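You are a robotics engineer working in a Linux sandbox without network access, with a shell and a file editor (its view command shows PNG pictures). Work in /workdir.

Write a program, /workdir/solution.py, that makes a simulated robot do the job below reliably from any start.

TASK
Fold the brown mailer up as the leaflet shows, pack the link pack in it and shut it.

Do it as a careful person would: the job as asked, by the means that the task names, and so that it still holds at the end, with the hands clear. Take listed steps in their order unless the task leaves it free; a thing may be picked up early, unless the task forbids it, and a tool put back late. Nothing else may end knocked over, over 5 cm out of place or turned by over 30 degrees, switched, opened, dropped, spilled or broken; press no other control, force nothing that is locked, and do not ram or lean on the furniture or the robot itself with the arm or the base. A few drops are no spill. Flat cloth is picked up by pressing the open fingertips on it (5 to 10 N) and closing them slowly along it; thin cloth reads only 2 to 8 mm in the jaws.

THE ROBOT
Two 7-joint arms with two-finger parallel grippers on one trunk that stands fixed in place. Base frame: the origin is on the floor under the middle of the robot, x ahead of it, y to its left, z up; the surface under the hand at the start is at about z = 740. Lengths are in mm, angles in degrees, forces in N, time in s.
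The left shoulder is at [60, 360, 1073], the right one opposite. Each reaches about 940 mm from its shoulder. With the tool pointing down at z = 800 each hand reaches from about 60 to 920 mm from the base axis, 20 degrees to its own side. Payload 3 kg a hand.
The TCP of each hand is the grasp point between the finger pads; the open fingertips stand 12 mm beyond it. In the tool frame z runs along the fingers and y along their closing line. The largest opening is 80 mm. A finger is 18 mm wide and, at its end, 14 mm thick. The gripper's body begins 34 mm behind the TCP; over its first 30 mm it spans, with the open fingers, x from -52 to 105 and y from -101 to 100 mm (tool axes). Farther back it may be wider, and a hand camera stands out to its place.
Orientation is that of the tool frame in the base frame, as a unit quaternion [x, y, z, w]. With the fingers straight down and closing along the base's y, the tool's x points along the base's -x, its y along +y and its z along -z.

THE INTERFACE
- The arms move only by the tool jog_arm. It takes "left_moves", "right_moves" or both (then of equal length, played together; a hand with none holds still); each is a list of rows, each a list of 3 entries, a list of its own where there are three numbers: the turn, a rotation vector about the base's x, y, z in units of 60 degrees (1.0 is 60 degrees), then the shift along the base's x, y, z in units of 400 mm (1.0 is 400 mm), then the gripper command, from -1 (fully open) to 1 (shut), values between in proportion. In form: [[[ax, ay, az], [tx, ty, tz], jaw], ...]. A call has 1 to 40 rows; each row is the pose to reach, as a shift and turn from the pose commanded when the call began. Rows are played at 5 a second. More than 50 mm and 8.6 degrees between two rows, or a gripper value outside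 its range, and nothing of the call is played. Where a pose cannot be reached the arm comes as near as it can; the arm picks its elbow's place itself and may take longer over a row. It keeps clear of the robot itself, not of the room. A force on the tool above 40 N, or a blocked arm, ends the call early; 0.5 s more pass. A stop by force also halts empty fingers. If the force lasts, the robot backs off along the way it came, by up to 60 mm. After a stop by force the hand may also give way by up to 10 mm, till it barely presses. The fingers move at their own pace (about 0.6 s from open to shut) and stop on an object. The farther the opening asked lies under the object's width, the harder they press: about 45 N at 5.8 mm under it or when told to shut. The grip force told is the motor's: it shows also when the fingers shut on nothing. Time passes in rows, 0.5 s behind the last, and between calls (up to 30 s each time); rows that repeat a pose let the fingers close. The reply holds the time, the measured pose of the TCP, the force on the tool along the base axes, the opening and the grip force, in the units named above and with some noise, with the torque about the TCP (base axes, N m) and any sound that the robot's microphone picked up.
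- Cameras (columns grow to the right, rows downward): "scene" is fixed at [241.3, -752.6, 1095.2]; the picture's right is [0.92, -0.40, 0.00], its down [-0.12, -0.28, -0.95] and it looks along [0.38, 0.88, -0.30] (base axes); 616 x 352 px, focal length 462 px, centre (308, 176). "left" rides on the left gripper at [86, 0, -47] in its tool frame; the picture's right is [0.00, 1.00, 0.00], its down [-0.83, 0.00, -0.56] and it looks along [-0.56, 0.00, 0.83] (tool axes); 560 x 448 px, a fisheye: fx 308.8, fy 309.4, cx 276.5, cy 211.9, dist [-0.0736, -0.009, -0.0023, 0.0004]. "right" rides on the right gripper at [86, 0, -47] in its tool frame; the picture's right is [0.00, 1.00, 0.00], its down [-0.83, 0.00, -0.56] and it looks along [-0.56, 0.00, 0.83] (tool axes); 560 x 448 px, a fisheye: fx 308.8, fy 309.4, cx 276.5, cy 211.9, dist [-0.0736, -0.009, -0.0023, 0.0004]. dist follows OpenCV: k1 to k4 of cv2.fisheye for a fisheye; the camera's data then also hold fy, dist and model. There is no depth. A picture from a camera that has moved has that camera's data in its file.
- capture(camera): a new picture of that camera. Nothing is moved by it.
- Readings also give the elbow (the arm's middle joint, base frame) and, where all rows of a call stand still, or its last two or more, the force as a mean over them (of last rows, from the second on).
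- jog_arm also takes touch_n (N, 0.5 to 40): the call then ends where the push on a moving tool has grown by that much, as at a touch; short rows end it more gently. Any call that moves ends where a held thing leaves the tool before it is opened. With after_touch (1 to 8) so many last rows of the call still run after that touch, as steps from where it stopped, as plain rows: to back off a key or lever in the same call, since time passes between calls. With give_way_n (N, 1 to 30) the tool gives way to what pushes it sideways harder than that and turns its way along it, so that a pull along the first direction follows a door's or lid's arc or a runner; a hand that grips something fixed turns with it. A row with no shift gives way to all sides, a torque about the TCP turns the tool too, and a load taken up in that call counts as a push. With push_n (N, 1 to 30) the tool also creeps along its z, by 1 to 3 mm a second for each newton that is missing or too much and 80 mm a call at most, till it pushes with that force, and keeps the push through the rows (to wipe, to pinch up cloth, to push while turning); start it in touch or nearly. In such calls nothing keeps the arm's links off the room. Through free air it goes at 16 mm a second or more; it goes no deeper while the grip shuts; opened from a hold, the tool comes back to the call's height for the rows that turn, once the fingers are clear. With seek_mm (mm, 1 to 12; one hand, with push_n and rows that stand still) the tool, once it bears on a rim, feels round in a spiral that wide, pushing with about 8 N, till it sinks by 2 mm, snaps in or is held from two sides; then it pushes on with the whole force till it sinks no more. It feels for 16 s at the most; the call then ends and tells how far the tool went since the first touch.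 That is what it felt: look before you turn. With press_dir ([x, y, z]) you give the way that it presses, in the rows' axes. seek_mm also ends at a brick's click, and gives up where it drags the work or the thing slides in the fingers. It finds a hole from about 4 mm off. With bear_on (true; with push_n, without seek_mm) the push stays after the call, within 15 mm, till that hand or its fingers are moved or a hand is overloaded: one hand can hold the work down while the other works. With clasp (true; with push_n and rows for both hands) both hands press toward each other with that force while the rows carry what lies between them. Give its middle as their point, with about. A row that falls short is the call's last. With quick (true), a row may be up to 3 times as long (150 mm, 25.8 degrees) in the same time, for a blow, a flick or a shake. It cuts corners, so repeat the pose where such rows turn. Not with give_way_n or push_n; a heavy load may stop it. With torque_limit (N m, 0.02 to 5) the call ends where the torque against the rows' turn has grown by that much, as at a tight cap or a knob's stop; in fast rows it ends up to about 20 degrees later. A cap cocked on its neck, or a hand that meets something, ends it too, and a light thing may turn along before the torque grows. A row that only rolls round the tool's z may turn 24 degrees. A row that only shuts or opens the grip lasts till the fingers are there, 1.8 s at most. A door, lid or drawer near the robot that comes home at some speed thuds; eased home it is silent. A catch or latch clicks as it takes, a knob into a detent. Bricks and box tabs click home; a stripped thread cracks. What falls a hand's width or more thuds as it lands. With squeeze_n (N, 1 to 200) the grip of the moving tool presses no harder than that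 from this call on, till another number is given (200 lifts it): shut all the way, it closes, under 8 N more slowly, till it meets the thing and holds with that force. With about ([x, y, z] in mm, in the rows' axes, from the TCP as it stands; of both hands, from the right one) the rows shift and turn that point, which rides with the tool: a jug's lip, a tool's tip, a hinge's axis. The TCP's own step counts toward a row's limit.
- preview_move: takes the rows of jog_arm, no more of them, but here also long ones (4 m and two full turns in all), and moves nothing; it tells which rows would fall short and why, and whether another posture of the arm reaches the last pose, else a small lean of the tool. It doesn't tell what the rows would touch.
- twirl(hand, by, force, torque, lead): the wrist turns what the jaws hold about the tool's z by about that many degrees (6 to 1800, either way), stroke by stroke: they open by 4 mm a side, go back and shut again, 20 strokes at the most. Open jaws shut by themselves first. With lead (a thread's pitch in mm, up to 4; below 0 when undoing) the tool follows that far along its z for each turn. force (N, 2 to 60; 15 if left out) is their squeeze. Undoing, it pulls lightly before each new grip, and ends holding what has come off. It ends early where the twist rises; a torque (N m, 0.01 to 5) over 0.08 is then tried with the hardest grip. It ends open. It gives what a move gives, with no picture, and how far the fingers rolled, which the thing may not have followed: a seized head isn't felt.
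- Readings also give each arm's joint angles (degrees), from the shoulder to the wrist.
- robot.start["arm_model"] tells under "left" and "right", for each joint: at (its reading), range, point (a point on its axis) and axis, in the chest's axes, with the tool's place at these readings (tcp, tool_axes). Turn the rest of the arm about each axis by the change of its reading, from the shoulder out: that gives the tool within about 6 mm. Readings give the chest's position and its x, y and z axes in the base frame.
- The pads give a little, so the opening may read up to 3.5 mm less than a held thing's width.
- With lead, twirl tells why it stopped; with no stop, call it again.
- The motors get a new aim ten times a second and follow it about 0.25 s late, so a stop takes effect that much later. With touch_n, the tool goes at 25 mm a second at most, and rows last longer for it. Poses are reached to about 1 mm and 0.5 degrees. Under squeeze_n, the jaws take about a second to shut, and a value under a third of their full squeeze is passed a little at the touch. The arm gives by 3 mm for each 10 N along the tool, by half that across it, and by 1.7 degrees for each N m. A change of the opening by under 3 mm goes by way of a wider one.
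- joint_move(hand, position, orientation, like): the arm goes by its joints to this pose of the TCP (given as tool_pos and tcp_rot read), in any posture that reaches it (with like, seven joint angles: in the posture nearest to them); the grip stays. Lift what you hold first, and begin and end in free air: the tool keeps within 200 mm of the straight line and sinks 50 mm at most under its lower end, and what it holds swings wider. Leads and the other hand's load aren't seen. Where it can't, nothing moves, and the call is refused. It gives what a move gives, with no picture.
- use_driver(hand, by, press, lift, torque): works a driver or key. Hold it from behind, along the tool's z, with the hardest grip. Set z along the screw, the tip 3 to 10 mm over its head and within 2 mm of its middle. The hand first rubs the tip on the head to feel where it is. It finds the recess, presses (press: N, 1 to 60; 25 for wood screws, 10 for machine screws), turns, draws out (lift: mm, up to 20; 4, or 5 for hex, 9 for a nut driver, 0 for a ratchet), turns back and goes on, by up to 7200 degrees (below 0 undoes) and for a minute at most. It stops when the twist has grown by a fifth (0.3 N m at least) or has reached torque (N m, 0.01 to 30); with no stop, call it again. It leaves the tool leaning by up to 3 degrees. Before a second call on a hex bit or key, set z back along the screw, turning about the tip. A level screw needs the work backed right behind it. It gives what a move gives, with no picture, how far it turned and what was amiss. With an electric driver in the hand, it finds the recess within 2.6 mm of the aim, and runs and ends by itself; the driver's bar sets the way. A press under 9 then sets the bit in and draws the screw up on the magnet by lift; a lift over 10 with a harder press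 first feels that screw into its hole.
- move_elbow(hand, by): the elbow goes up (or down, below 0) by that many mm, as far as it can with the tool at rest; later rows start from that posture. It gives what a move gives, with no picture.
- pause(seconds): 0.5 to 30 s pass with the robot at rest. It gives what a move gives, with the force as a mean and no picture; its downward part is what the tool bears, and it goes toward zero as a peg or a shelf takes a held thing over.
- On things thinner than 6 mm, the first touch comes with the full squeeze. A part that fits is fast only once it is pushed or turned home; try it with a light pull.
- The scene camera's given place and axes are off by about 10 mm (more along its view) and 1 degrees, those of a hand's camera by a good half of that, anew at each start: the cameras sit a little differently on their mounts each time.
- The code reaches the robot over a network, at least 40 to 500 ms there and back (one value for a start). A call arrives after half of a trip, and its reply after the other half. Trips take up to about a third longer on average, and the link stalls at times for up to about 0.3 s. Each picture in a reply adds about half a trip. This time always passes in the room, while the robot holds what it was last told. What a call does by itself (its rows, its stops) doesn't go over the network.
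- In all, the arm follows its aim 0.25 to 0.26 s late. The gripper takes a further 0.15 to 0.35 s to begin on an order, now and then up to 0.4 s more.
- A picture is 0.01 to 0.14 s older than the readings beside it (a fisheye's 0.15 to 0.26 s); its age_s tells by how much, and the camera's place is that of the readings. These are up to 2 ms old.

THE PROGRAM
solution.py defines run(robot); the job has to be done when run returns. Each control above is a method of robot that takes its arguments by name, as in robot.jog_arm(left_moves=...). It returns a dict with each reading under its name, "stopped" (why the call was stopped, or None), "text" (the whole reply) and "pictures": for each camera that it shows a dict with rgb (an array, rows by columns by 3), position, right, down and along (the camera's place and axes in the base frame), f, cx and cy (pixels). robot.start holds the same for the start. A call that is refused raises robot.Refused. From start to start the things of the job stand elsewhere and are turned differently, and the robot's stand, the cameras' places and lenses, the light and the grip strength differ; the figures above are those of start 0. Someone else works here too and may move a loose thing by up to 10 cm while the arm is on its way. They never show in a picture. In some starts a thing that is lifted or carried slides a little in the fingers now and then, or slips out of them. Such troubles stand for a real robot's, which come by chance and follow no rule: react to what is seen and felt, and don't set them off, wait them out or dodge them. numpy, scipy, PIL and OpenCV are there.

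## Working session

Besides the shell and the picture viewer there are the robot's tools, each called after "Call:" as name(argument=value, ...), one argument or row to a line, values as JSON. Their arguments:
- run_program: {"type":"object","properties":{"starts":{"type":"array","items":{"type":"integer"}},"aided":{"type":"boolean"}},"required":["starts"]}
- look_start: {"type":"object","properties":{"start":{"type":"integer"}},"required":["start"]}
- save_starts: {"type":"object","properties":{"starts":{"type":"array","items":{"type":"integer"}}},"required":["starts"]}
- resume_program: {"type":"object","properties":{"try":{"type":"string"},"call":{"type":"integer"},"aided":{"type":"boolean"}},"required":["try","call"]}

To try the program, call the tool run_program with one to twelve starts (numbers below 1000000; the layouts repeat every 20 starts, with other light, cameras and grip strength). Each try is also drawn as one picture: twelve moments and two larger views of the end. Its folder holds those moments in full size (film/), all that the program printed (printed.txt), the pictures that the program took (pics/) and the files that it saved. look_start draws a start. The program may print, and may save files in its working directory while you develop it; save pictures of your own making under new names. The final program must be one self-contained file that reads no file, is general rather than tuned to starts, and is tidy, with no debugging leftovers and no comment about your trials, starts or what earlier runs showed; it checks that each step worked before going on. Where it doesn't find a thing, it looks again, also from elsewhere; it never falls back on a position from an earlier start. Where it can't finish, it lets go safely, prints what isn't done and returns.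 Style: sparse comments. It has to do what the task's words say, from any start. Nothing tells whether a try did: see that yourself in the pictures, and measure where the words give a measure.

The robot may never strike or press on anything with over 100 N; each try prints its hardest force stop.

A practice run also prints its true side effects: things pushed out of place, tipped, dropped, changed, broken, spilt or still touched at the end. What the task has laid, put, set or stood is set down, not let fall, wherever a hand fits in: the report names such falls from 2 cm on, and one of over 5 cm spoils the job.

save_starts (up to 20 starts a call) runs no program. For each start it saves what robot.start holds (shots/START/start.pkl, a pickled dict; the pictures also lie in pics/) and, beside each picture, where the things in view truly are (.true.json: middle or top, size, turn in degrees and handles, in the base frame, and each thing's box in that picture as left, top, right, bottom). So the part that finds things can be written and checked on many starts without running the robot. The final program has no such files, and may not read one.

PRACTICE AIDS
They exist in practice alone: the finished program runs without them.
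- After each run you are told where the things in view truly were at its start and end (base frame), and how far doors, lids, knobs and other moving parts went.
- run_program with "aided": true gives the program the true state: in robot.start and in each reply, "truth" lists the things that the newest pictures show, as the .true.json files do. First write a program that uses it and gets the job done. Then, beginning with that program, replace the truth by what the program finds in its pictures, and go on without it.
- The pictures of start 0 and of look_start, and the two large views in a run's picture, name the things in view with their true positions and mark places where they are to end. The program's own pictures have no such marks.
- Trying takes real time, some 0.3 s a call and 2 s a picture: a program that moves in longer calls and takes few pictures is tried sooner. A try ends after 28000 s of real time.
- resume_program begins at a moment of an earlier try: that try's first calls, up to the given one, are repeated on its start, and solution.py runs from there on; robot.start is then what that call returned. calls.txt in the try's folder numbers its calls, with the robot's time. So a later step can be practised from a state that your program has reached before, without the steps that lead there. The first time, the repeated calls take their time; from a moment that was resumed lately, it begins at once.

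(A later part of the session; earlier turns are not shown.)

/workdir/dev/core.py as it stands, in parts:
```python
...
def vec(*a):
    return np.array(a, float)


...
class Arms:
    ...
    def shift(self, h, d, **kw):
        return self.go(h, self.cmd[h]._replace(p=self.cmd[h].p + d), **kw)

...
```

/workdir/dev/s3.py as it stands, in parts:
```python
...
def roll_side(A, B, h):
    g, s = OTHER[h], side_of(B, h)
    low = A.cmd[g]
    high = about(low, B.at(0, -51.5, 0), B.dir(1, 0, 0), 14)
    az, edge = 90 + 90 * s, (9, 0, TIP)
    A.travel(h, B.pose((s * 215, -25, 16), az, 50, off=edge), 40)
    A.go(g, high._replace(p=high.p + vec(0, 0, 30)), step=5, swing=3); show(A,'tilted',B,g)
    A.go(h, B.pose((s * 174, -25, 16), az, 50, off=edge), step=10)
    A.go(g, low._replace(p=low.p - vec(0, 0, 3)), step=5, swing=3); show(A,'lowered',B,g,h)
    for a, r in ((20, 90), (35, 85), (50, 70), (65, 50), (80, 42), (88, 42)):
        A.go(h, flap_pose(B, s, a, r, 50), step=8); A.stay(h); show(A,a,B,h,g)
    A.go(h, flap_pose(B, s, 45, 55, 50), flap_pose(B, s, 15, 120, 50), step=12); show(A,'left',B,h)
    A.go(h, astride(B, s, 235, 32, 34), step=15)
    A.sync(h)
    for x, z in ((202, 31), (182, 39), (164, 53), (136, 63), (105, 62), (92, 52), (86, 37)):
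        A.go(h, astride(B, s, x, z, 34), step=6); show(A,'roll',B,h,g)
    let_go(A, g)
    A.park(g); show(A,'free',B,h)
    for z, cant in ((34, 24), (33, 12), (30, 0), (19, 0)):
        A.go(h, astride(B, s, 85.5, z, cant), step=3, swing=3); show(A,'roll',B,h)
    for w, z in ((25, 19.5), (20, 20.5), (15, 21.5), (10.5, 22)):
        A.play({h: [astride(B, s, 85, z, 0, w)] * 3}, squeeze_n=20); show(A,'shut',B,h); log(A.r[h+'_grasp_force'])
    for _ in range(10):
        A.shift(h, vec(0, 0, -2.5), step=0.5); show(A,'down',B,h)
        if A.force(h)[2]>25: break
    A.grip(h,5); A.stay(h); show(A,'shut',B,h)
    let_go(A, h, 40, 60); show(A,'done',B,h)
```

```bash
cd /workdir; python3 - <<'E'
s=open('dev/s3.py').read()
s=s.replace("(30, 0), (19, 0)):","(30, 0), (19, 0), (11, 0)):")
s=s.replace("((25, 19.5), (20, 20.5), (15, 21.5), (10.5, 22))","((25, 11), (20, 11), (15, 11), (10.5, 11), (3, 11), (10.5, 11))")
s=s.replace("* 3}, squeeze_n=20)","* 3}, squeeze_n=45)")
s=s.replace("A.shift(h, vec(0, 0, -2.5), step=0.5)","A.shift(h, vec(0, 0, -2), step=0.5)")
open('dev/s3.py','w').write(s)
E
./mk core dbg s1 s2 s3 e17
```

```text
(no output)
```

Call:
resume_program(
  try="040_start16",
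  call=106,
  aided=true,
)

```text
start 16: the program ran to its end; ended at 323 s after 57 calls; force stops 0; side effects: none; picture: runs/042_start16/film.png
truly, at the start (base frame, mm): brown mailer middle [464.0, -106.0, 741.0], turned -148.0 degrees; link pack middle [446.0, 184.0, 755.0], turned -1.0 degrees; brown mailer inside top [466.0, -109.0, 743.0], turned -148.0 degrees; brown mailer right lid wing middle [468.0, -281.0, 741.0], turned to 0.0 degrees (shut 90.0, open 0.0); brown mailer tuck flap middle [580.0, -293.0, 741.0], turned to -0.0 degrees (shut 90.0, open 0.0); brown mailer lid middle [543.0, -233.0, 741.0], turned to -0.0 degrees (shut 90.0, open 0.0); brown mailer right back ear middle [416.0, -222.0, 741.0], turned to 0.0 degrees (shut 90.0, open 0.0); brown mailer back wall middle [504.0, -170.0, 741.0], turned to -0.0 degrees (shut 90.0, open 0.0); brown mailer left lid wing middle [619.0, -187.0, 741.0], turned to 0.0 degrees (shut 90.0, open 0.0); brown mailer right outer wall middle [373.0, -162.0, 741.0], turned to -0.0 degrees (shut 90.0, open 0.0); brown mailer right wall top middle [350.0, -177.0, 741.0], turned to -0.0 degrees (shut 90.0, open 0.0); brown mailer left back ear middle [590.0, -115.0, 741.0], turned to 0.0 degrees (shut 90.0, open 0.0); brown mailer right inner wall middle [327.0, -191.0, 741.0], turned to 0.0 degrees (shut 90.0, open 0.0); brown mailer left front ear middle [512.0, 11.0, 741.0], turned to -0.0 degrees (shut 90.0, open 0.0); brown mailer left outer wall middle [556.0, -49.0, 741.0], turned to -0.0 degrees (shut 90.0, open 0.0); brown mailer right front ear middle [339.0, -96.0, 741.0], turned to -0.0 degrees (shut 90.0, open 0.0)
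truly, at the end (base frame, mm): brown mailer middle [470.0, -86.0, 741.0], turned -90.0 degrees; link pack middle [446.0, 184.0, 755.0], turned -1.0 degrees; brown mailer inside top [474.0, -86.0, 743.0], turned -90.0 degrees; brown mailer right wall top middle [470.0, -166.0, 789.0], turned to 93.6 degrees (shut 90.0, open 0.0); brown mailer right inner wall middle [470.0, -162.0, 766.0], turned to 85.5 degrees (shut 90.0, open 0.0); brown mailer right outer wall middle [470.0, -169.0, 766.0], turned to 89.4 degrees (shut 90.0, open 0.0); brown mailer right front ear middle [440.0, -166.0, 765.0], turned to 89.4 degrees (shut 90.0, open 0.0); brown mailer right back ear middle [501.0, -166.0, 766.0], turned to 89.4 degrees (shut 90.0, open 0.0); brown mailer right lid wing middle [529.0, -175.0, 840.0], turned to 0.1 degrees (shut 90.0, open 0.0); brown mailer front wall middle [417.0, -86.0, 765.0], turned to 86.6 degrees (shut 90.0, open 0.0); brown mailer back wall middle [524.0, -86.0, 766.0], turned to 86.0 degrees (shut 90.0, open 0.0); brown mailer lid middle [529.0, -86.0, 839.0], turned to -0.4 degrees (shut 90.0, open 0.0); brown mailer tuck flap middle [534.0, -86.0, 909.0], turned to 1.0 degrees (shut 90.0, open 0.0); brown mailer left lid wing middle [529.0, 4.0, 840.0], turned to 0.1 degrees (shut 90.0, open 0.0); brown mailer left front ear middle [409.0, 15.0, 764.0], turned to -23.2 degrees (shut 90.0, open 0.0); brown mailer left back ear middle [532.0, 15.0, 764.0], turned to -22.0 degrees (shut 90.0, open 0.0)
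truly, parts that move: brown mailer right lid wing turns from 90 (shut) to 0 (open) degrees: 0 at the start, 0 to 0.1 on the way, 0.1 at the end; brown mailer tuck flap turns from 90 (shut) to 0 (open) degrees: -0 at the start, -0 to 1 on the way, 1 at the end; brown mailer lid turns from 90 (shut) to 0 (open) degrees: -0 at the start, -0.4 to -0 on the way, -0.4 at the end; brown mailer right back ear turns from 90 (shut) to 0 (open) degrees: 0 at the start, 0 to 90.1 on the way, 89.4 at the end; brown mailer back wall turns from 90 (shut) to 0 (open) degrees: -0 at the start, -0 to 89.2 on the way, 86 at the end; brown mailer left lid wing turns from 90 (shut) to 0 (open) degrees: 0 at the start, 0 to 0.1 on the way, 0.1 at the end; brown mailer right outer wall turns from 90 (shut) to 0 (open) degrees: -0 at the start, -0 to 90.6 on the way, 89.4 at the end; brown mailer right wall top turns from 90 (shut) to 0 (open) degrees: -0 at the start, -0.3 to 98.6 on the way, 93.6 at the end
```

```bash
cd /workdir; ./lq free | sed -E 's/l[fb]e=-[0-9]+ //g'; ./clr - 15
```

```text
31 free r [73.2,-0.8,46.1] F [-0.5,-0.1,2.3] w 30.0 | bw=84 fw=87 rbe=90 rfe=90 riw=7 row=90 rwt=75 | [469,-85,741] -89.0 0
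32 roll r [71.8,0.4,40.8] F [0.8,0.9,4.6] w 29.9 | bw=84 fw=87 rbe=90 rfe=90 riw=10 row=90 rwt=91 | [469,-85,741] -89.0 0
33 roll r [70,0.7,37.9] F [0.1,-0.2,3.2] w 30.3 | bw=85 fw=87 rbe=90 rfe=90 riw=18 row=90 rwt=96 | [469,-85,741] -89.0 0
34 roll r [70.5,1,31.1] F [-0.5,-0.7,3.7] w 30.2 | bw=86 fw=87 rbe=90 rfe=90 riw=34 row=90 rwt=98 | [469,-86,741] -89.0 0
35 roll r [70.6,0.3,20.4] F [0.8,0.4,3] w 30.3 | bw=86 fw=87 rbe=90 rfe=90 riw=45 row=90 rwt=99 | [469,-87,741] -90.0 0
36 roll r [70.6,0.9,12.1] F [1.1,0.3,3.6] w 30.6 | bw=86 fw=87 rbe=90 rfe=90 riw=52 row=90 rwt=99 | [469,-87,741] -90.0 0
  STOP 37 stopped in row 3 (right hand): the held thing left the tool; the commanded pose is now the measured one
37 shut r [72.8,0.4,12.1] F [0.2,1,0.7] w 25.7 | bw=86 fw=87 rbe=89 rfe=89 riw=77 row=88 rwt=81 | [469,-86,742] -90.0 0
1.1
38 shut r [75.5,0.5,11.7] F [-0.5,1.1,2] w 20.4 | bw=86 fw=87 rbe=89 rfe=89 riw=80 row=89 rwt=85 | [470,-87,741] -90.0 0
3.1
39 shut r [78.3,0.3,11.6] F [0.7,-1.6,2.9] w 17.2 | bw=86 fw=87 rbe=90 rfe=90 riw=93 row=90 rwt=76 | [469,-88,741] -90.0 0
7.9
  STOP 40 stopped in row 3 (right hand): the held thing left the tool; the commanded pose is now the measured one
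40 shut r [81,0.9,10.9] F [0.1,0.4,1] w 9.5 | bw=86 fw=87 rbe=89 rfe=89 riw=102 row=90 rwt=79 | [470,-87,741] -90.0 0
3.4
  text 41 heard: click
41 shut r [83.7,0.2,10.7] F [0.2,-0.2,0.6] w 9.0 | bw=86 fw=87 rbe=89 rfe=89 riw=100 row=90 rwt=81 | [469,-90,742] -90.0 0
21.0
42 shut r [80.1,-0.1,10.7] F [-0.3,0,-0.7] w 10.3 | bw=86 fw=87 rbe=89 rfe=89 riw=98 row=90 rwt=81 | [469,-86,742] -90.0 0
0.4
43 down r [80.1,-0.2,9.1] F [0.3,0.2,-0.2] w 10.3 | bw=86 fw=87 rbe=89 rfe=89 riw=98 row=89 rwt=81 | [469,-86,741] -90.0 0
44 down r [80,0.1,7.3] F [0.1,-0.8,1.4] w 10.3 | bw=86 fw=87 rbe=89 rfe=89 riw=97 row=89 rwt=82 | [469,-86,741] -90.0 0
45 down r [80,0.1,5.6] F [0.3,-0.2,0.6] w 10.4 | bw=86 fw=87 rbe=89 rfe=89 riw=97 row=89 rwt=82 | [469,-86,741] -90.0 0
46 down r [80,0.2,5.5] F [1.6,-1.6,5.6] w 10.4 | bw=86 fw=87 rbe=89 rfe=89 riw=97 row=89 rwt=82 | [469,-86,741] -90.0 0
47 down r [80,0.6,4.6] F [2.1,-2.8,8.5] w 10.9 | bw=86 fw=87 rbe=89 rfe=89 riw=90 row=89 rwt=89 | [469,-86,741] -90.0 0
48 down r [79.8,0.8,4.3] F [3.5,-5,17] w 11.1 | bw=86 fw=87 rbe=89 rfe=89 riw=88 row=90 rwt=91 | [469,-86,741] -90.0 0
49 down r [79.6,0.9,4.3] F [3.7,-3.3,18.1] w 11.1 | bw=86 fw=87 rbe=89 rfe=89 riw=88 row=90 rwt=91 | [469,-86,742] -90.0 0
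50 down r [79.4,0.8,4.1] F [4.1,-7.9,24.3] w 11.4 | bw=86 fw=87 rbe=90 rfe=90 riw=88 row=90 rwt=92 | [469,-86,742] -90.0 0
51 down r [79.5,1.1,4] F [2.9,-6.4,28.3] w 11.4 | bw=86 fw=87 rbe=90 rfe=90 riw=87 row=90 rwt=92 | [469,-86,742] -90.0 1
53 shut r [80.4,1.5,4] F [6.9,-3.7,26.8] w 9.2 | bw=86 fw=87 rbe=89 rfe=89 riw=86 row=90 rwt=94 | [470,-86,743] -90.0 1
55 done r [79.6,1.1,52.6] F [0.3,0.8,0.1] w 40.2 | bw=86 fw=87 rbe=89 rfe=89 riw=86 row=89 rwt=94 | [470,-86,741] -90.0 0
0:L:body-left lid wing 5.2; 0:L:body-lid 5.7; 3:R:bbox-t:table 4.5; 17:R:body-right lid wing 6.9; 52:R:body-right wall top -2.4; 52:R:body-right inner wall -0.4; 52:R:body-right outer wall -0.9; 52:R:body-right front ear 6.7; 52:R:bbox-right wall top 7.0; 54:R:bbox-lid 3.2; 54:R:bbox-right lid wing 3.2
```

```bash
cd /workdir; ls; ls dev; wc -l dev/*.py
```

```text
__pycache__
clr
dev
lg
lq
mk
mont
pics
runs
shots
solution.py
start0
view
bl.py
cam.py
chk.py
core.py
dbg.py
e1.py
e10.py
e11.py
e12.py
e13.py
e14.py
e15.py
e16.py
e17.py
e18.py
e19.py
e2.py
e3.py
e4.py
e5.py
e6.py
e7.py
e8.py
e9.py
handview.py
lay.py
lib0.py
model.py
ov0.png
ov1.png
overview.py
s1.py
s2.py
s3.py
t.png
t2.png
   12 dev/bl.py
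   16 dev/cam.py
   15 dev/chk.py
  212 dev/core.py
   30 dev/dbg.py
   23 dev/e1.py
   20 dev/e10.py
   19 dev/e11.py
    5 dev/e12.py
   15 dev/e13.py
    4 dev/e14.py
    5 dev/e15.py
    7 dev/e16.py
    3 dev/e17.py
   12 dev/e18.py
    8 dev/e19.py
   20 dev/e2.py
   31 dev/e3.py
   20 dev/e4.py
    8 dev/e5.py
   19 dev/e6.py
    9 dev/e7.py
   31 dev/e8.py
   26 dev/e9.py
   18 dev/handview.py
   24 dev/lay.py
   71 dev/lib0.py
  149 dev/model.py
   13 dev/overview.py
  123 dev/s1.py
   32 dev/s2.py
   63 dev/s3.py
 1063 total
```

```bash
cd /workdir; cat dev/core.py dev/dbg.py
```

```text
import re
import numpy as np
import cv2
from collections import namedtuple
from scipy.spatial.transform import Rotation as Rot

TABLE = 740.0
TIP = 12.3
SIDE = {'left': 1, 'right': -1}
HOME = {'left': [6, -27, -2, 154, -1, 53, 6], 'right': [6, -27, -2, 154, -1, 53, 6]}
OTHER = {'left': 'right', 'right': 'left'}

# az: heading of the hand's camera side; lean: fingers point that way; cant: tilt along the closing line
Pose = namedtuple('Pose', 'p az lean cant w')


class Trouble(Exception):
    pass


def vec(*a):
    return np.array(a, float)


def sin(a):
    return np.sin(np.radians(a))


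def cos(a):
    return np.cos(np.radians(a))


def wrap(a):
    return (a + 180) % 360 - 180


def turn(az, lean=0, cant=0):
    return Rot.from_euler('ZYX', [az, -lean, 180 + cant], degrees=True)


def span(a, b, step):
    return np.linspace(a, b, int(abs(b - a) / step + 0.999) + 1)


def mix(a, b, k):
    return Pose(*(u + (v - u) * k for u, v in zip(a[:4], b)), b.w)


def about(q, point, axis, angle):
    """The pose q turned about a line."""
    R = Rot.from_rotvec(axis * angle, degrees=True)
    az, lean, cant = (R * turn(*q[1:4])).as_euler('ZYX', degrees=True)
    return Pose(point + R.apply(q.p - point), q.az + wrap(az - q.az), -lean, wrap(cant - 180), q.w)


def reach(h, p):
    return p[:2] - vec(60, 360 * SIDE[h])


def twist(h, q):
    """About how far the last wrist joint stands from the middle of its range."""
    x, y = reach(h, q.p)
    return q.az - np.degrees(np.arctan2(y, x)) - 180 + 50 * SIDE[h]


def wound(h, q):
    return twist(h, q) - 360 * round(twist(h, q) / 360)


def strain(h, q):
    return abs(wound(h, q)) * (1 - np.clip(q.lean, -30, 45) / 90)


class Frame:
    """Axes of the blank: x along its creased front, y toward the lid, z above the table."""

    def __init__(self, x, y, yaw):
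        self.c, self.yaw, self.R = vec(x, y, TABLE), yaw, Rot.from_euler('z', yaw, degrees=True)

    def at(self, *p):
        return self.c + self.R.apply(vec(*p))

    def dir(self, *d):
        return self.R.apply(vec(*d))

    def local(self, p):
        return self.R.inv().apply(p - self.c)

    def pose(self, p, az, lean=0, cant=0, w=0, off=(0, 0, TIP)):
        """The pose that puts the tool's point off at p."""
        az += self.yaw
        return Pose(self.at(*p) - turn(az, lean, cant).apply(off), az, lean, cant, w)


class Arms:
    def __init__(self, robot):
        self.robot, self.r, self.cmd = robot, robot.start, {}
        for h in SIDE:
            self.sync(h)

    def place(self, h):
        return vec(*self.r[h + '_tool_pos'])

    def point(self, h, off=(0, 0, TIP)):
        return self.place(h) + Rot.from_quat(self.r[h + '_tcp_rot']).apply(off)

    def force(self, h):
        return vec(*self.r[h + '_ft_force'])

    def width(self, h):
        return self.r[h + '_grip_width']

    def sync(self, h):
        az, lean, cant = Rot.from_quat(self.r[h + '_tcp_rot']).as_euler('ZYX', degrees=True)
        old = self.cmd.get(h)
        near = old.az if old else 180
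        w = old.w if old else 0 if self.r[h + '_grasp_force'] > 5 else self.width(h)
        self.cmd[h] = Pose(self.place(h), near + wrap(az - near), -lean, wrap(cant - 180), w)

    def call(self, name, **kw):
        self.r = getattr(self.robot, name)(**kw)
        return self.r

    def path(self, h, way, step=30, swing=7):
        out, a = [], self.cmd[h]
        for b in way:
            b = b._replace(az=a.az + wrap(b.az - a.az))
            angle = np.linalg.norm(vec(*b[1:4]) - a[1:4])
            n = max(1, int(max(np.linalg.norm(b.p - a.p) / step, angle / swing) + 0.999))
            out += [mix(a, b, k / n) for k in range(1, n + 1)]
            a = b
        return out

    def rows(self, h, path):
        a = self.cmd[h]
        back, last, out = turn(*a[1:4]).inv(), np.zeros(3), []
        for b in path:
            v = (turn(*b[1:4]) * back).as_rotvec(degrees=True)
            last = min(v, v * (1 - 360 / max(np.linalg.norm(v), 1e-6)), key=lambda u: np.linalg.norm(u - last))
            out.append([(last / 60).tolist(), ((b.p - a.p) / 400).tolist(), float(np.clip(1 - b.w / 40, -1, 1))])
        return out

    def play(self, paths, **kw):
        """Plays the paths together; returns why they were stopped, if they were."""
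        n, i = max(map(len, paths.values())), 0
        paths = {h: P + P[-1:] * (n - len(P)) for h, P in paths.items()}
        while i < n:
            stopped = self.call('jog_arm', **{h + '_moves': self.rows(h, P[i:i + 40]) for h, P in paths.items()}, **kw)['stopped']
            for h, P in paths.items():
                self.cmd[h] = P[i:i + 40][-1]
                if stopped:
                    self.sync(h)
            if stopped and 'left the tool' not in stopped:
                return stopped
            i += int(re.search(r'row (\d+)', stopped).group(1)) if stopped else 40

    def go(self, h, *way, step=30, swing=7, **kw):
        return self.play({h: self.path(h, way, step, swing)}, **kw)

    def shift(self, h, d, **kw):
        return self.go(h, self.cmd[h]._replace(p=self.cmd[h].p + d), **kw)

    def grip(self, h, w, **kw):
        return self.play({h: [self.cmd[h]._replace(w=w)]}, **kw)

    def stay(self, h, n=3, **kw):
        return self.play({h: [self.cmd[h]] * n}, **kw)

    def route(self, h, goal, height, az=None):
        """Up, across with the wrist unwound, and down to the goal."""
        a = self.cmd[h]
        if az is None:
            az = goal.az + wound(h, goal) - twist(h, goal)
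        u, v = [q._replace(p=vec(q.p[0], q.p[1], max(q.p[2], TABLE + height))) for q in (a, goal._replace(az=az))]
        return [mix(u, v, k) for k in (0, 0.25, 0.5, 0.75, 1)] + [goal._replace(az=az)]

    def can(self, ways):
        """Whether the arms reach these ways, taken one after the other."""
        rows, before, n = {}, 0, sum(map(len, ways.values()))
        for h, way in ways.items():
            rows[h + '_moves'] = self.rows(h, ([self.cmd[h]] * before + way + way[-1:] * n)[:n])
            before += len(way)
        try:
            return 'fall short' not in self.robot.preview_move(**rows)['text']
        except self.robot.Refused:
            return False

    def rise(self, h, height):
        a = self.cmd[h]
        if a.p[2] < TABLE + height - 1:
            self.go(h, a._replace(p=a.p + vec(0, 0, min(15, TABLE + height - a.p[2]))), a._replace(p=vec(*a.p[:2], TABLE + height)), step=40)
        self.sync(h)

    def travel(self, h, goal, height=130, az=None):
        self.rise(h, height)
        if self.go(h, *self.route(h, goal, height, az), step=40, swing=8):
            raise Trouble('the %s arm was stopped on its way' % h)
        self.sync(h)
        if np.linalg.norm(self.place(h) - goal.p) > 6:
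            raise Trouble('the %s arm does not reach' % h)

    def park(self, h, height=170):
        self.rise(h, height)
        home = vec(430, 330 * SIDE[h], TABLE + 280)
        self.call('joint_move', hand=h, position=home.tolist(), orientation=[0, 1, 0, 0], like=HOME[h])
        self.cmd[h] = Pose(home, 180, 0, 0, self.cmd[h].w)
        self.sync(h)

    def bear(self, h, force):
        self.shift(h, vec(0, 0, -15), touch_n=3, step=2)
        self.stay(h, 5, push_n=force, bear_on=True, press_dir=[0, 0, -1])
        self.sync(h)
import pickle
LOG=open('log.txt','w'); HIST=[]
def log(*a):
    LOG.write(' '.join(str(np.round(x,1).tolist()) if isinstance(x,np.ndarray) else (f'{x:.1f}' if isinstance(x,float) else str(x)) for x in a)+'\n'); LOG.flush()
def keep(r,tag):
    HIST.append({**(HIST[-1] if HIST else {}),**{k:v for k,v in r.items() if k not in('pictures','text')},'tag':tag}); pickle.dump(HIST,open('hist.pkl','wb'))
class Spy:
    Refused=Exception
    def __init__(s,robot): s.robot=robot; s.start=robot.start; s.Refused=robot.Refused; keep(s.start,'start'); s.note(s.start)
    def note(s,r):
        for t in r.get('truth') or []: TRUTH[t['name'].replace('brown mailer ','')]=t
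    def __getattr__(s,name):
        def f(**kw):
            r=getattr(s.robot,name)(**kw)
            keep({**(r if name!='preview_move' else {}),'kw':kw},name); s.note(r)
            if r.get('stopped') and 'changed by as much' not in r['stopped']: log('  STOP',len(HIST)-1,r['stopped'][:130])
            for h in SIDE:
                if abs(r.get(h+'_elbow',[0,0])[1])>405: log('  ELBOW',len(HIST)-1,h,r[h+'_elbow'])
            for l in r['text'].split('\n'):
                if name!='capture' and not l.startswith(('time','left','right','chest','truth','taken','stop','every row')): log('  text',len(HIST)-1,l[:200])
            return r
        return f
TRUTH={}
def angles(): return ' '.join(f"{''.join(w[0] for w in k.split()) if 'wing' not in k else k[0]+'W'}={v['now']:.0f}" for k,v in sorted(TRUTH.items()) if 'now' in v and abs(v['now'])>1.4)
def show(A,tag,B=None,*hs):
    m=TRUTH.get('brown mailer',{}); o=[]
    for h in hs: o+=[h[0],B.local(A.point(h)).round(1),'err',B.R.inv().apply(A.place(h)-A.cmd[h].p),'F',B.R.inv().apply(A.force(h)),'w',A.width(h)]
    log(len(HIST)-1,tag,*o,'|',angles(),'|',m.get('centre'),m.get('yaw'),m.get('tilt'))
def true_frame():
    m=TRUTH['brown mailer']; return Frame(m['centre'][0],m['centre'][1],m['yaw'])
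```

```bash
cd /workdir; cat dev/s1.py dev/s2.py dev/s3.py dev/e19.py dev/e17.py
```

```text
def wall_point(a, r, s=-1):
    """y and z of a point on the outside of the front (s=-1) or back wall, raised by a."""
    return s * (51.5 + r * cos(a) + 1.5 * sin(a)), 1.5 + r * sin(a) - 1.5 * cos(a)


def front_poses(B, x, k):
    """Holder, lifter and pusher for the front wall; k is 1 with the lifter's camera over the blank."""
    edge, lean = (9 * k, 0, TIP), 42 if k > 0 else -20
    hold = B.pose((-x, 22, 10), -90, 42, w=80, off=(-9, 0, TIP))

    def lift(y, z):
        return B.pose((x, y, z), 90 * k, -k, off=edge)

    def push(a):
        if a < 90 - abs(lean):
            return B.pose((x, *wall_point(a, 48)), 90 * k, lean, off=(9 * k, 0, TIP - 13))
        return B.pose((x, *wall_point(a, 37)), 90 * k, lean, off=(9 * k * np.clip((180 - abs(lean) - a) / 8, -1, 1), 0, TIP))
    return hold, lift, push


def prise(A, h, inward, radius, force, angle):
    """Presses the fingertip against the edge of a flat panel and takes the edge up by friction."""
    step = inward * 8
    for _ in range(7):
        A.shift(h, step, step=1.2)
        A.stay(h)
        push, sink = -A.force(h) @ inward, A.force(h)[2]; log('   N',push,A.force(h),A.point(h)[2],angles())
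        if push > force - 2:
            break
        more = min(force - push, 7)
        step = inward * more / 2.2 + vec(0, 0, np.clip(0.3 * (sink + 1) if push > 3 else 0, -1.5, 1.5))
    else:
        raise Trouble('the edge gives no hold')
    q, give = A.cmd[h], force / 2.1
    A.go(h, *[q._replace(p=q.p + inward * (radius - give) * (1 - cos(a)) + vec(0, 0, (radius - 0.6 * give) * sin(a)))
              for a in span(0, angle, 2)])


def overbend(A, B, h, s, pose, goal=155.5):
    """Presses a wall on until it really lies at goal; it then springs back to about upright."""
    a = 154
    for _ in range(6):
        A.go(h, pose(a), step=1.5)
        A.stay(h)
        edges = [B.local(A.point(h, (e, 0, TIP))) for e in (-9, 9)]
        bent = max(np.degrees(np.arctan2(z - 1.5, s * y - 51.5) + 1.5 / np.hypot(z - 1.5, s * y - 51.5)) for _, y, z in edges); show(A,f'over {a:.0f} {bent:.1f}',B,h)
        if bent > goal - 1 or np.linalg.norm(A.force(h)) > 27:
            break
        a += min(0.9 * (goal - bent), 5)


def raise_front(A, B):
    plans = []
    for h in SIDE:
        for x in (25, -25):
            for k in (1, -1):
                hold, lift, push = front_poses(B, x, k)
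                apart = (lift(-100, 0).p - hold.p)[1] * SIDE[h]
                worst = max(strain(h, lift(-100, 0)), strain(h, push(140)), strain(OTHER[h], hold), 100)
                plans.append((worst - apart, h, x, k))
    for _, h, x, k in sorted(plans):
        g, (hold, lift, push) = OTHER[h], front_poses(B, x, k)
        way = A.route(h, lift(-125, 40), 130)
        way += [q._replace(az=way[-1].az) for q in (lift(-100, 0), lift(-70, 40), push(30), push(90), push(150))]
        ok = A.can({g: A.route(g, hold, 130), h: way})
        log('plan', round(_), h, x, k, ok)
        if ok:
            break
    else:
        raise Trouble('the front wall is out of reach')
    A.travel(g, hold)
    A.travel(h, lift(-125, 40))
    A.go(h, lift(-105, 2))
    A.shift(h, vec(0, 0, -5), touch_n=1.5, step=0.3); show(A,'table',B,h)
    A.shift(h, vec(0, 0, 0.5))
    A.bear(g, 29); show(A,'hold',B,g)
    prise(A, h, B.dir(0, 1, 0), 48, 19, 55)
    show(A,'lifted',B,h,g)
    A.shift(h, B.dir(0, -35, 0), step=6)
    start = push(25)
    A.go(h, start._replace(p=start.p + B.dir(0, -15, 0)), start, *map(push, span(30, 120, 5))); show(A,'120',B,h)
    A.go(h, *map(push, span(123, 143, 4)))
    overbend(A, B, h, -1, push)
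    A.go(h, *map(push, span(146, 74, 3.5)))
    A.park(h)
    A.park(g); show(A,'front done')


def pinch_pose(B, x, az, w=0, tilt=3, lean=0):
    """Fingers astride the front wall, which leans out by tilt."""
    return about(B.pose((x, -51.5, 22 - lean / 5), az, lean, w=w), B.at(0, -51.5, 1.5), B.dir(1, 0, 0), tilt)


def between(B, stations):
    frames, last = [B], vec(*B.c[:2], B.yaw)
    for s in stations:
        s = vec(s[0], s[1], last[2] + wrap(s[2] - last[2]))
        n = int(max(np.linalg.norm((s - last)[:2]) / 20, abs(s[2] - last[2]) / 5)) + 1
        frames += [Frame(*(last + (s - last) * i / n)) for i in range(1, n + 1)]
        last = s
    return frames


def carry(A, B, stations, h, x=0, azs=(180, 0), lean=0):
    """Takes the blank by its front wall and slides it through the stations (x, y, yaw)."""
    frames, plans = between(B, stations), []
    for az in azs:
        way = [pinch_pose(F, x, az, lean=lean) for F in frames]
        mid = way[len(way) // 2]
        way = [q._replace(az=q.az + wound(h, mid) - twist(h, mid)) for q in way]
        plans.append((max(abs(twist(h, q)) for q in way) - 0.2 * az, way))
    way = min(plans, key=lambda p: p[0])[1]
    first = way[0]._replace(w=36)
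    A.travel(h, first._replace(p=first.p + turn(*first[1:4]).apply([0, 0, -45])), 130, first.az)
    A.go(h, first, step=15)
    A.grip(h, 0, squeeze_n=40); show(A,'pinch',B,h)
    A.go(h, *way); show(A,'carried',frames[-1],h)
    return frames[-1]


def let_go(A, h, w=36, back=45):
    A.grip(h, w)
    A.shift(h, turn(*A.cmd[h][1:4]).apply([0, 0, -back]), step=15)
def raise_back(A, B):
    """The left hand has the front wall; the lid lies to the right."""
    edge = (9, 0, TIP)

    def under(a, r, lean):
        y, z = wall_point(a, r, 1)
        off = 9 * abs(sin(a + lean))
        return B.pose((0, y + off * sin(a), z - off * cos(a)), -90, lean)
    low = A.cmd['left']
    high = about(low, B.at(0, -51.5, 0), B.dir(1, 0, 0), 25)
    high = high._replace(p=high.p + vec(0, 0, 50))
    A.travel('right', B.pose((0, 275, 16), -90, 50, off=edge))
    A.go('left', high, step=5, swing=3); A.stay('left'); A.robot.capture(camera='scene'); show(A,'tilted',B,'left'); log(TRUTH['tuck flap']['centre'])
    A.go('right', B.pose((0, 234, 16), -90, 50, off=edge), step=10)
    A.go('left', low, step=5, swing=3); show(A,'lowered',B,'left','right')
    let_go(A, 'left'); show(A,'free',B,'left','right'); log(TRUTH['tuck flap']['centre'])
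    A.travel('left', B.pose((0, -15, 20), -90, w=60), 90)
    A.shift('left', vec(0, 0, -8))
    A.bear('left', 20); show(A,'hold',B,'left','right')
    A.go('right', *[under(a, 180, 50) for a in (15, 25, 35, 42)], step=10); show(A,1,B,'right')
    A.go('right', under(25, 180, 55), under(14, 178, 58), under(14, 150, 58), step=10); show(A,'u',B,'right')
    A.go('right', *[under(a, 150 + a / 20, 58) for a in span(20, 80, 10)], step=10); show(A,2,B,'right')
    A.go('right', under(55, 154, 60), under(35, 154, 64), B.pose((0, 200, 40), -90, 68), B.pose((0, 157, 42), -90, 70), step=10); show(A,'u',B,'right')
    A.travel('left', B.pose((164, 0, 10), 0, -13, w=56), 90)
    A.bear('left', 28); show(A,'hold',B,'left','right')
    A.go('right', *[under(a, 114, 70) for a in span(40, 100, 15)], step=10); show(A,3,B,'right')
    A.go('right', *[under(*u) for u in ((110, 100, 70), (118, 70, 65), (124, 46, 60), (135, 48, 52))], step=10); show(A,4,B,'right')
    overbend(A, B, 'right', 1, lambda a: under(a, 48, 50))
    A.go('right', *[under(a, 46, np.interp(a, (105, 135), (68, 50))) for a in span(146, 74, 3)])
    A.shift('right', B.dir(0, 60, 0))
    A.park('right')
    A.park('left'); show(A,'back done')
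def side_of(B, h):
    return 1 if B.dir(1, 0, 0)[1] * SIDE[h] > 0 else -1


def ear_pose(B, s, t, x, u, w=32):
    """The inner pad lies u inside the wall that carries the ear."""
    return B.pose((s * x, t * (57 - u + w / 2), 34), 90 + 90 * s, 68, w=w)


def fold_ears(A, B, h):
    """The inner finger goes round each ear and squeezes it against its wall."""
    s = side_of(B, h)
    A.travel(h, ear_pose(B, s, 1, 150, -50), 100)
    for t, give in ((1, 7), (-1, 0)):
        A.go(h, ear_pose(B, s, t, 150, -50), ear_pose(B, s, t, 114, -50), step=15)
        for x, u in ((118, -10), (113, 9), (99, 23), (86, 27), (80, 20 - give), (66, 20 - give)):
            A.go(h, ear_pose(B, s, t, x, u), step=5); show(A,'ear',B,h)
        A.grip(h, 9); A.stay(h); show(A,'squeezed',B,h)
        A.grip(h, 32)
        A.go(h, ear_pose(B, s, t, 80, 20 - give), ear_pose(B, s, t, 150, 15), step=15); show(A,'out',B,h)
    A.go(h, ear_pose(B, s, 1, 160, -70), ear_pose(B, s, 1, 72, -70), step=20)
    A.go(h, ear_pose(B, s, 1, 72, -9), step=6); show(A,'upright',B,h)
    A.go(h, ear_pose(B, s, 1, 72, -20), step=2); show(A,'upright',B,h)
    A.go(h, ear_pose(B, s, 1, 100, -40), ear_pose(B, s, 1, 170, -40), step=20); show(A,'upright',B,h)


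def flap_pose(B, s, a, r, lean, y=-25):
    off = 1.5 + 9 * abs(sin(a + lean))
    return B.pose((s * (83.3 + r * cos(a) + off * sin(a)), y, 1.5 + r * sin(a) - off * cos(a)), 90 + 90 * s, lean)


def astride(B, s, x, z, cant, w=30):
    """The outer pad's tip lies at x, z."""
    return B.pose((s * x, 0, z), -90, 0, -s * cant, w, off=(0, -s * w / 2, TIP))


def roll_side(A, B, h):
    g, s = OTHER[h], side_of(B, h)
    low = A.cmd[g]
    high = about(low, B.at(0, -51.5, 0), B.dir(1, 0, 0), 14)
    az, edge = 90 + 90 * s, (9, 0, TIP)
    A.travel(h, B.pose((s * 215, -25, 16), az, 50, off=edge), 40)
    A.go(g, high._replace(p=high.p + vec(0, 0, 30)), step=5, swing=3); show(A,'tilted',B,g)
    A.go(h, B.pose((s * 174, -25, 16), az, 50, off=edge), step=10)
    A.go(g, low._replace(p=low.p - vec(0, 0, 3)), step=5, swing=3); show(A,'lowered',B,g,h)
    for a, r in ((20, 90), (35, 85), (50, 70), (65, 50), (80, 42), (88, 42)):
        A.go(h, flap_pose(B, s, a, r, 50), step=8); A.stay(h); show(A,a,B,h,g)
    A.go(h, flap_pose(B, s, 45, 55, 50), flap_pose(B, s, 15, 120, 50), step=12); show(A,'left',B,h)
    A.go(h, astride(B, s, 235, 32, 34), step=15)
    A.sync(h)
    for x, z in ((202, 31), (182, 39), (164, 53), (136, 63), (105, 62), (92, 52), (86, 37)):
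        A.go(h, astride(B, s, x, z, 34), step=6); show(A,'roll',B,h,g)
    let_go(A, g)
    A.park(g); show(A,'free',B,h)
    for z, cant in ((34, 24), (33, 12), (30, 0), (19, 0), (11, 0)):
        A.go(h, astride(B, s, 85.5, z, cant), step=3, swing=3); show(A,'roll',B,h)
    for w, z in ((25, 11), (20, 11), (15, 11), (10.5, 11), (3, 11), (10.5, 11)):
        A.play({h: [astride(B, s, 85, z, 0, w)] * 3}, squeeze_n=45); show(A,'shut',B,h); log(A.r[h+'_grasp_force'])
    for _ in range(10):
        A.shift(h, vec(0, 0, -2), step=0.5); show(A,'down',B,h)
        if A.force(h)[2]>25: break
    A.grip(h,5); A.stay(h); show(A,'shut',B,h)
    let_go(A, h, 40, 60); show(A,'done',B,h)
def run(robot):
    A=Arms(Spy(robot)); A.robot.capture(camera='scene'); B=true_frame()
    raise_front(A,B); A.robot.capture(camera='scene'); B=true_frame()
    B=carry(A,B,[(B.c[0],-90,B.yaw),(B.c[0],-90,180)],'left')
    raise_back(A,B); A.robot.capture(camera='scene'); B=true_frame()
    B=carry(A,B,[(B.c[0],-90,-90)],'left',-48,(180,),-25)
    fold_ears(A,B,'right'); A.robot.capture(camera='scene'); show(A,'end')
    roll_side(A,true_frame(),'right'); A.robot.capture(camera='scene'); A.robot.capture(camera='right')
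def run(robot):
    A=Arms(Spy(robot)); A.robot.capture(camera='scene')
    roll_side(A,true_frame(),'right'); A.robot.capture(camera='scene'); A.robot.capture(camera='right')
```

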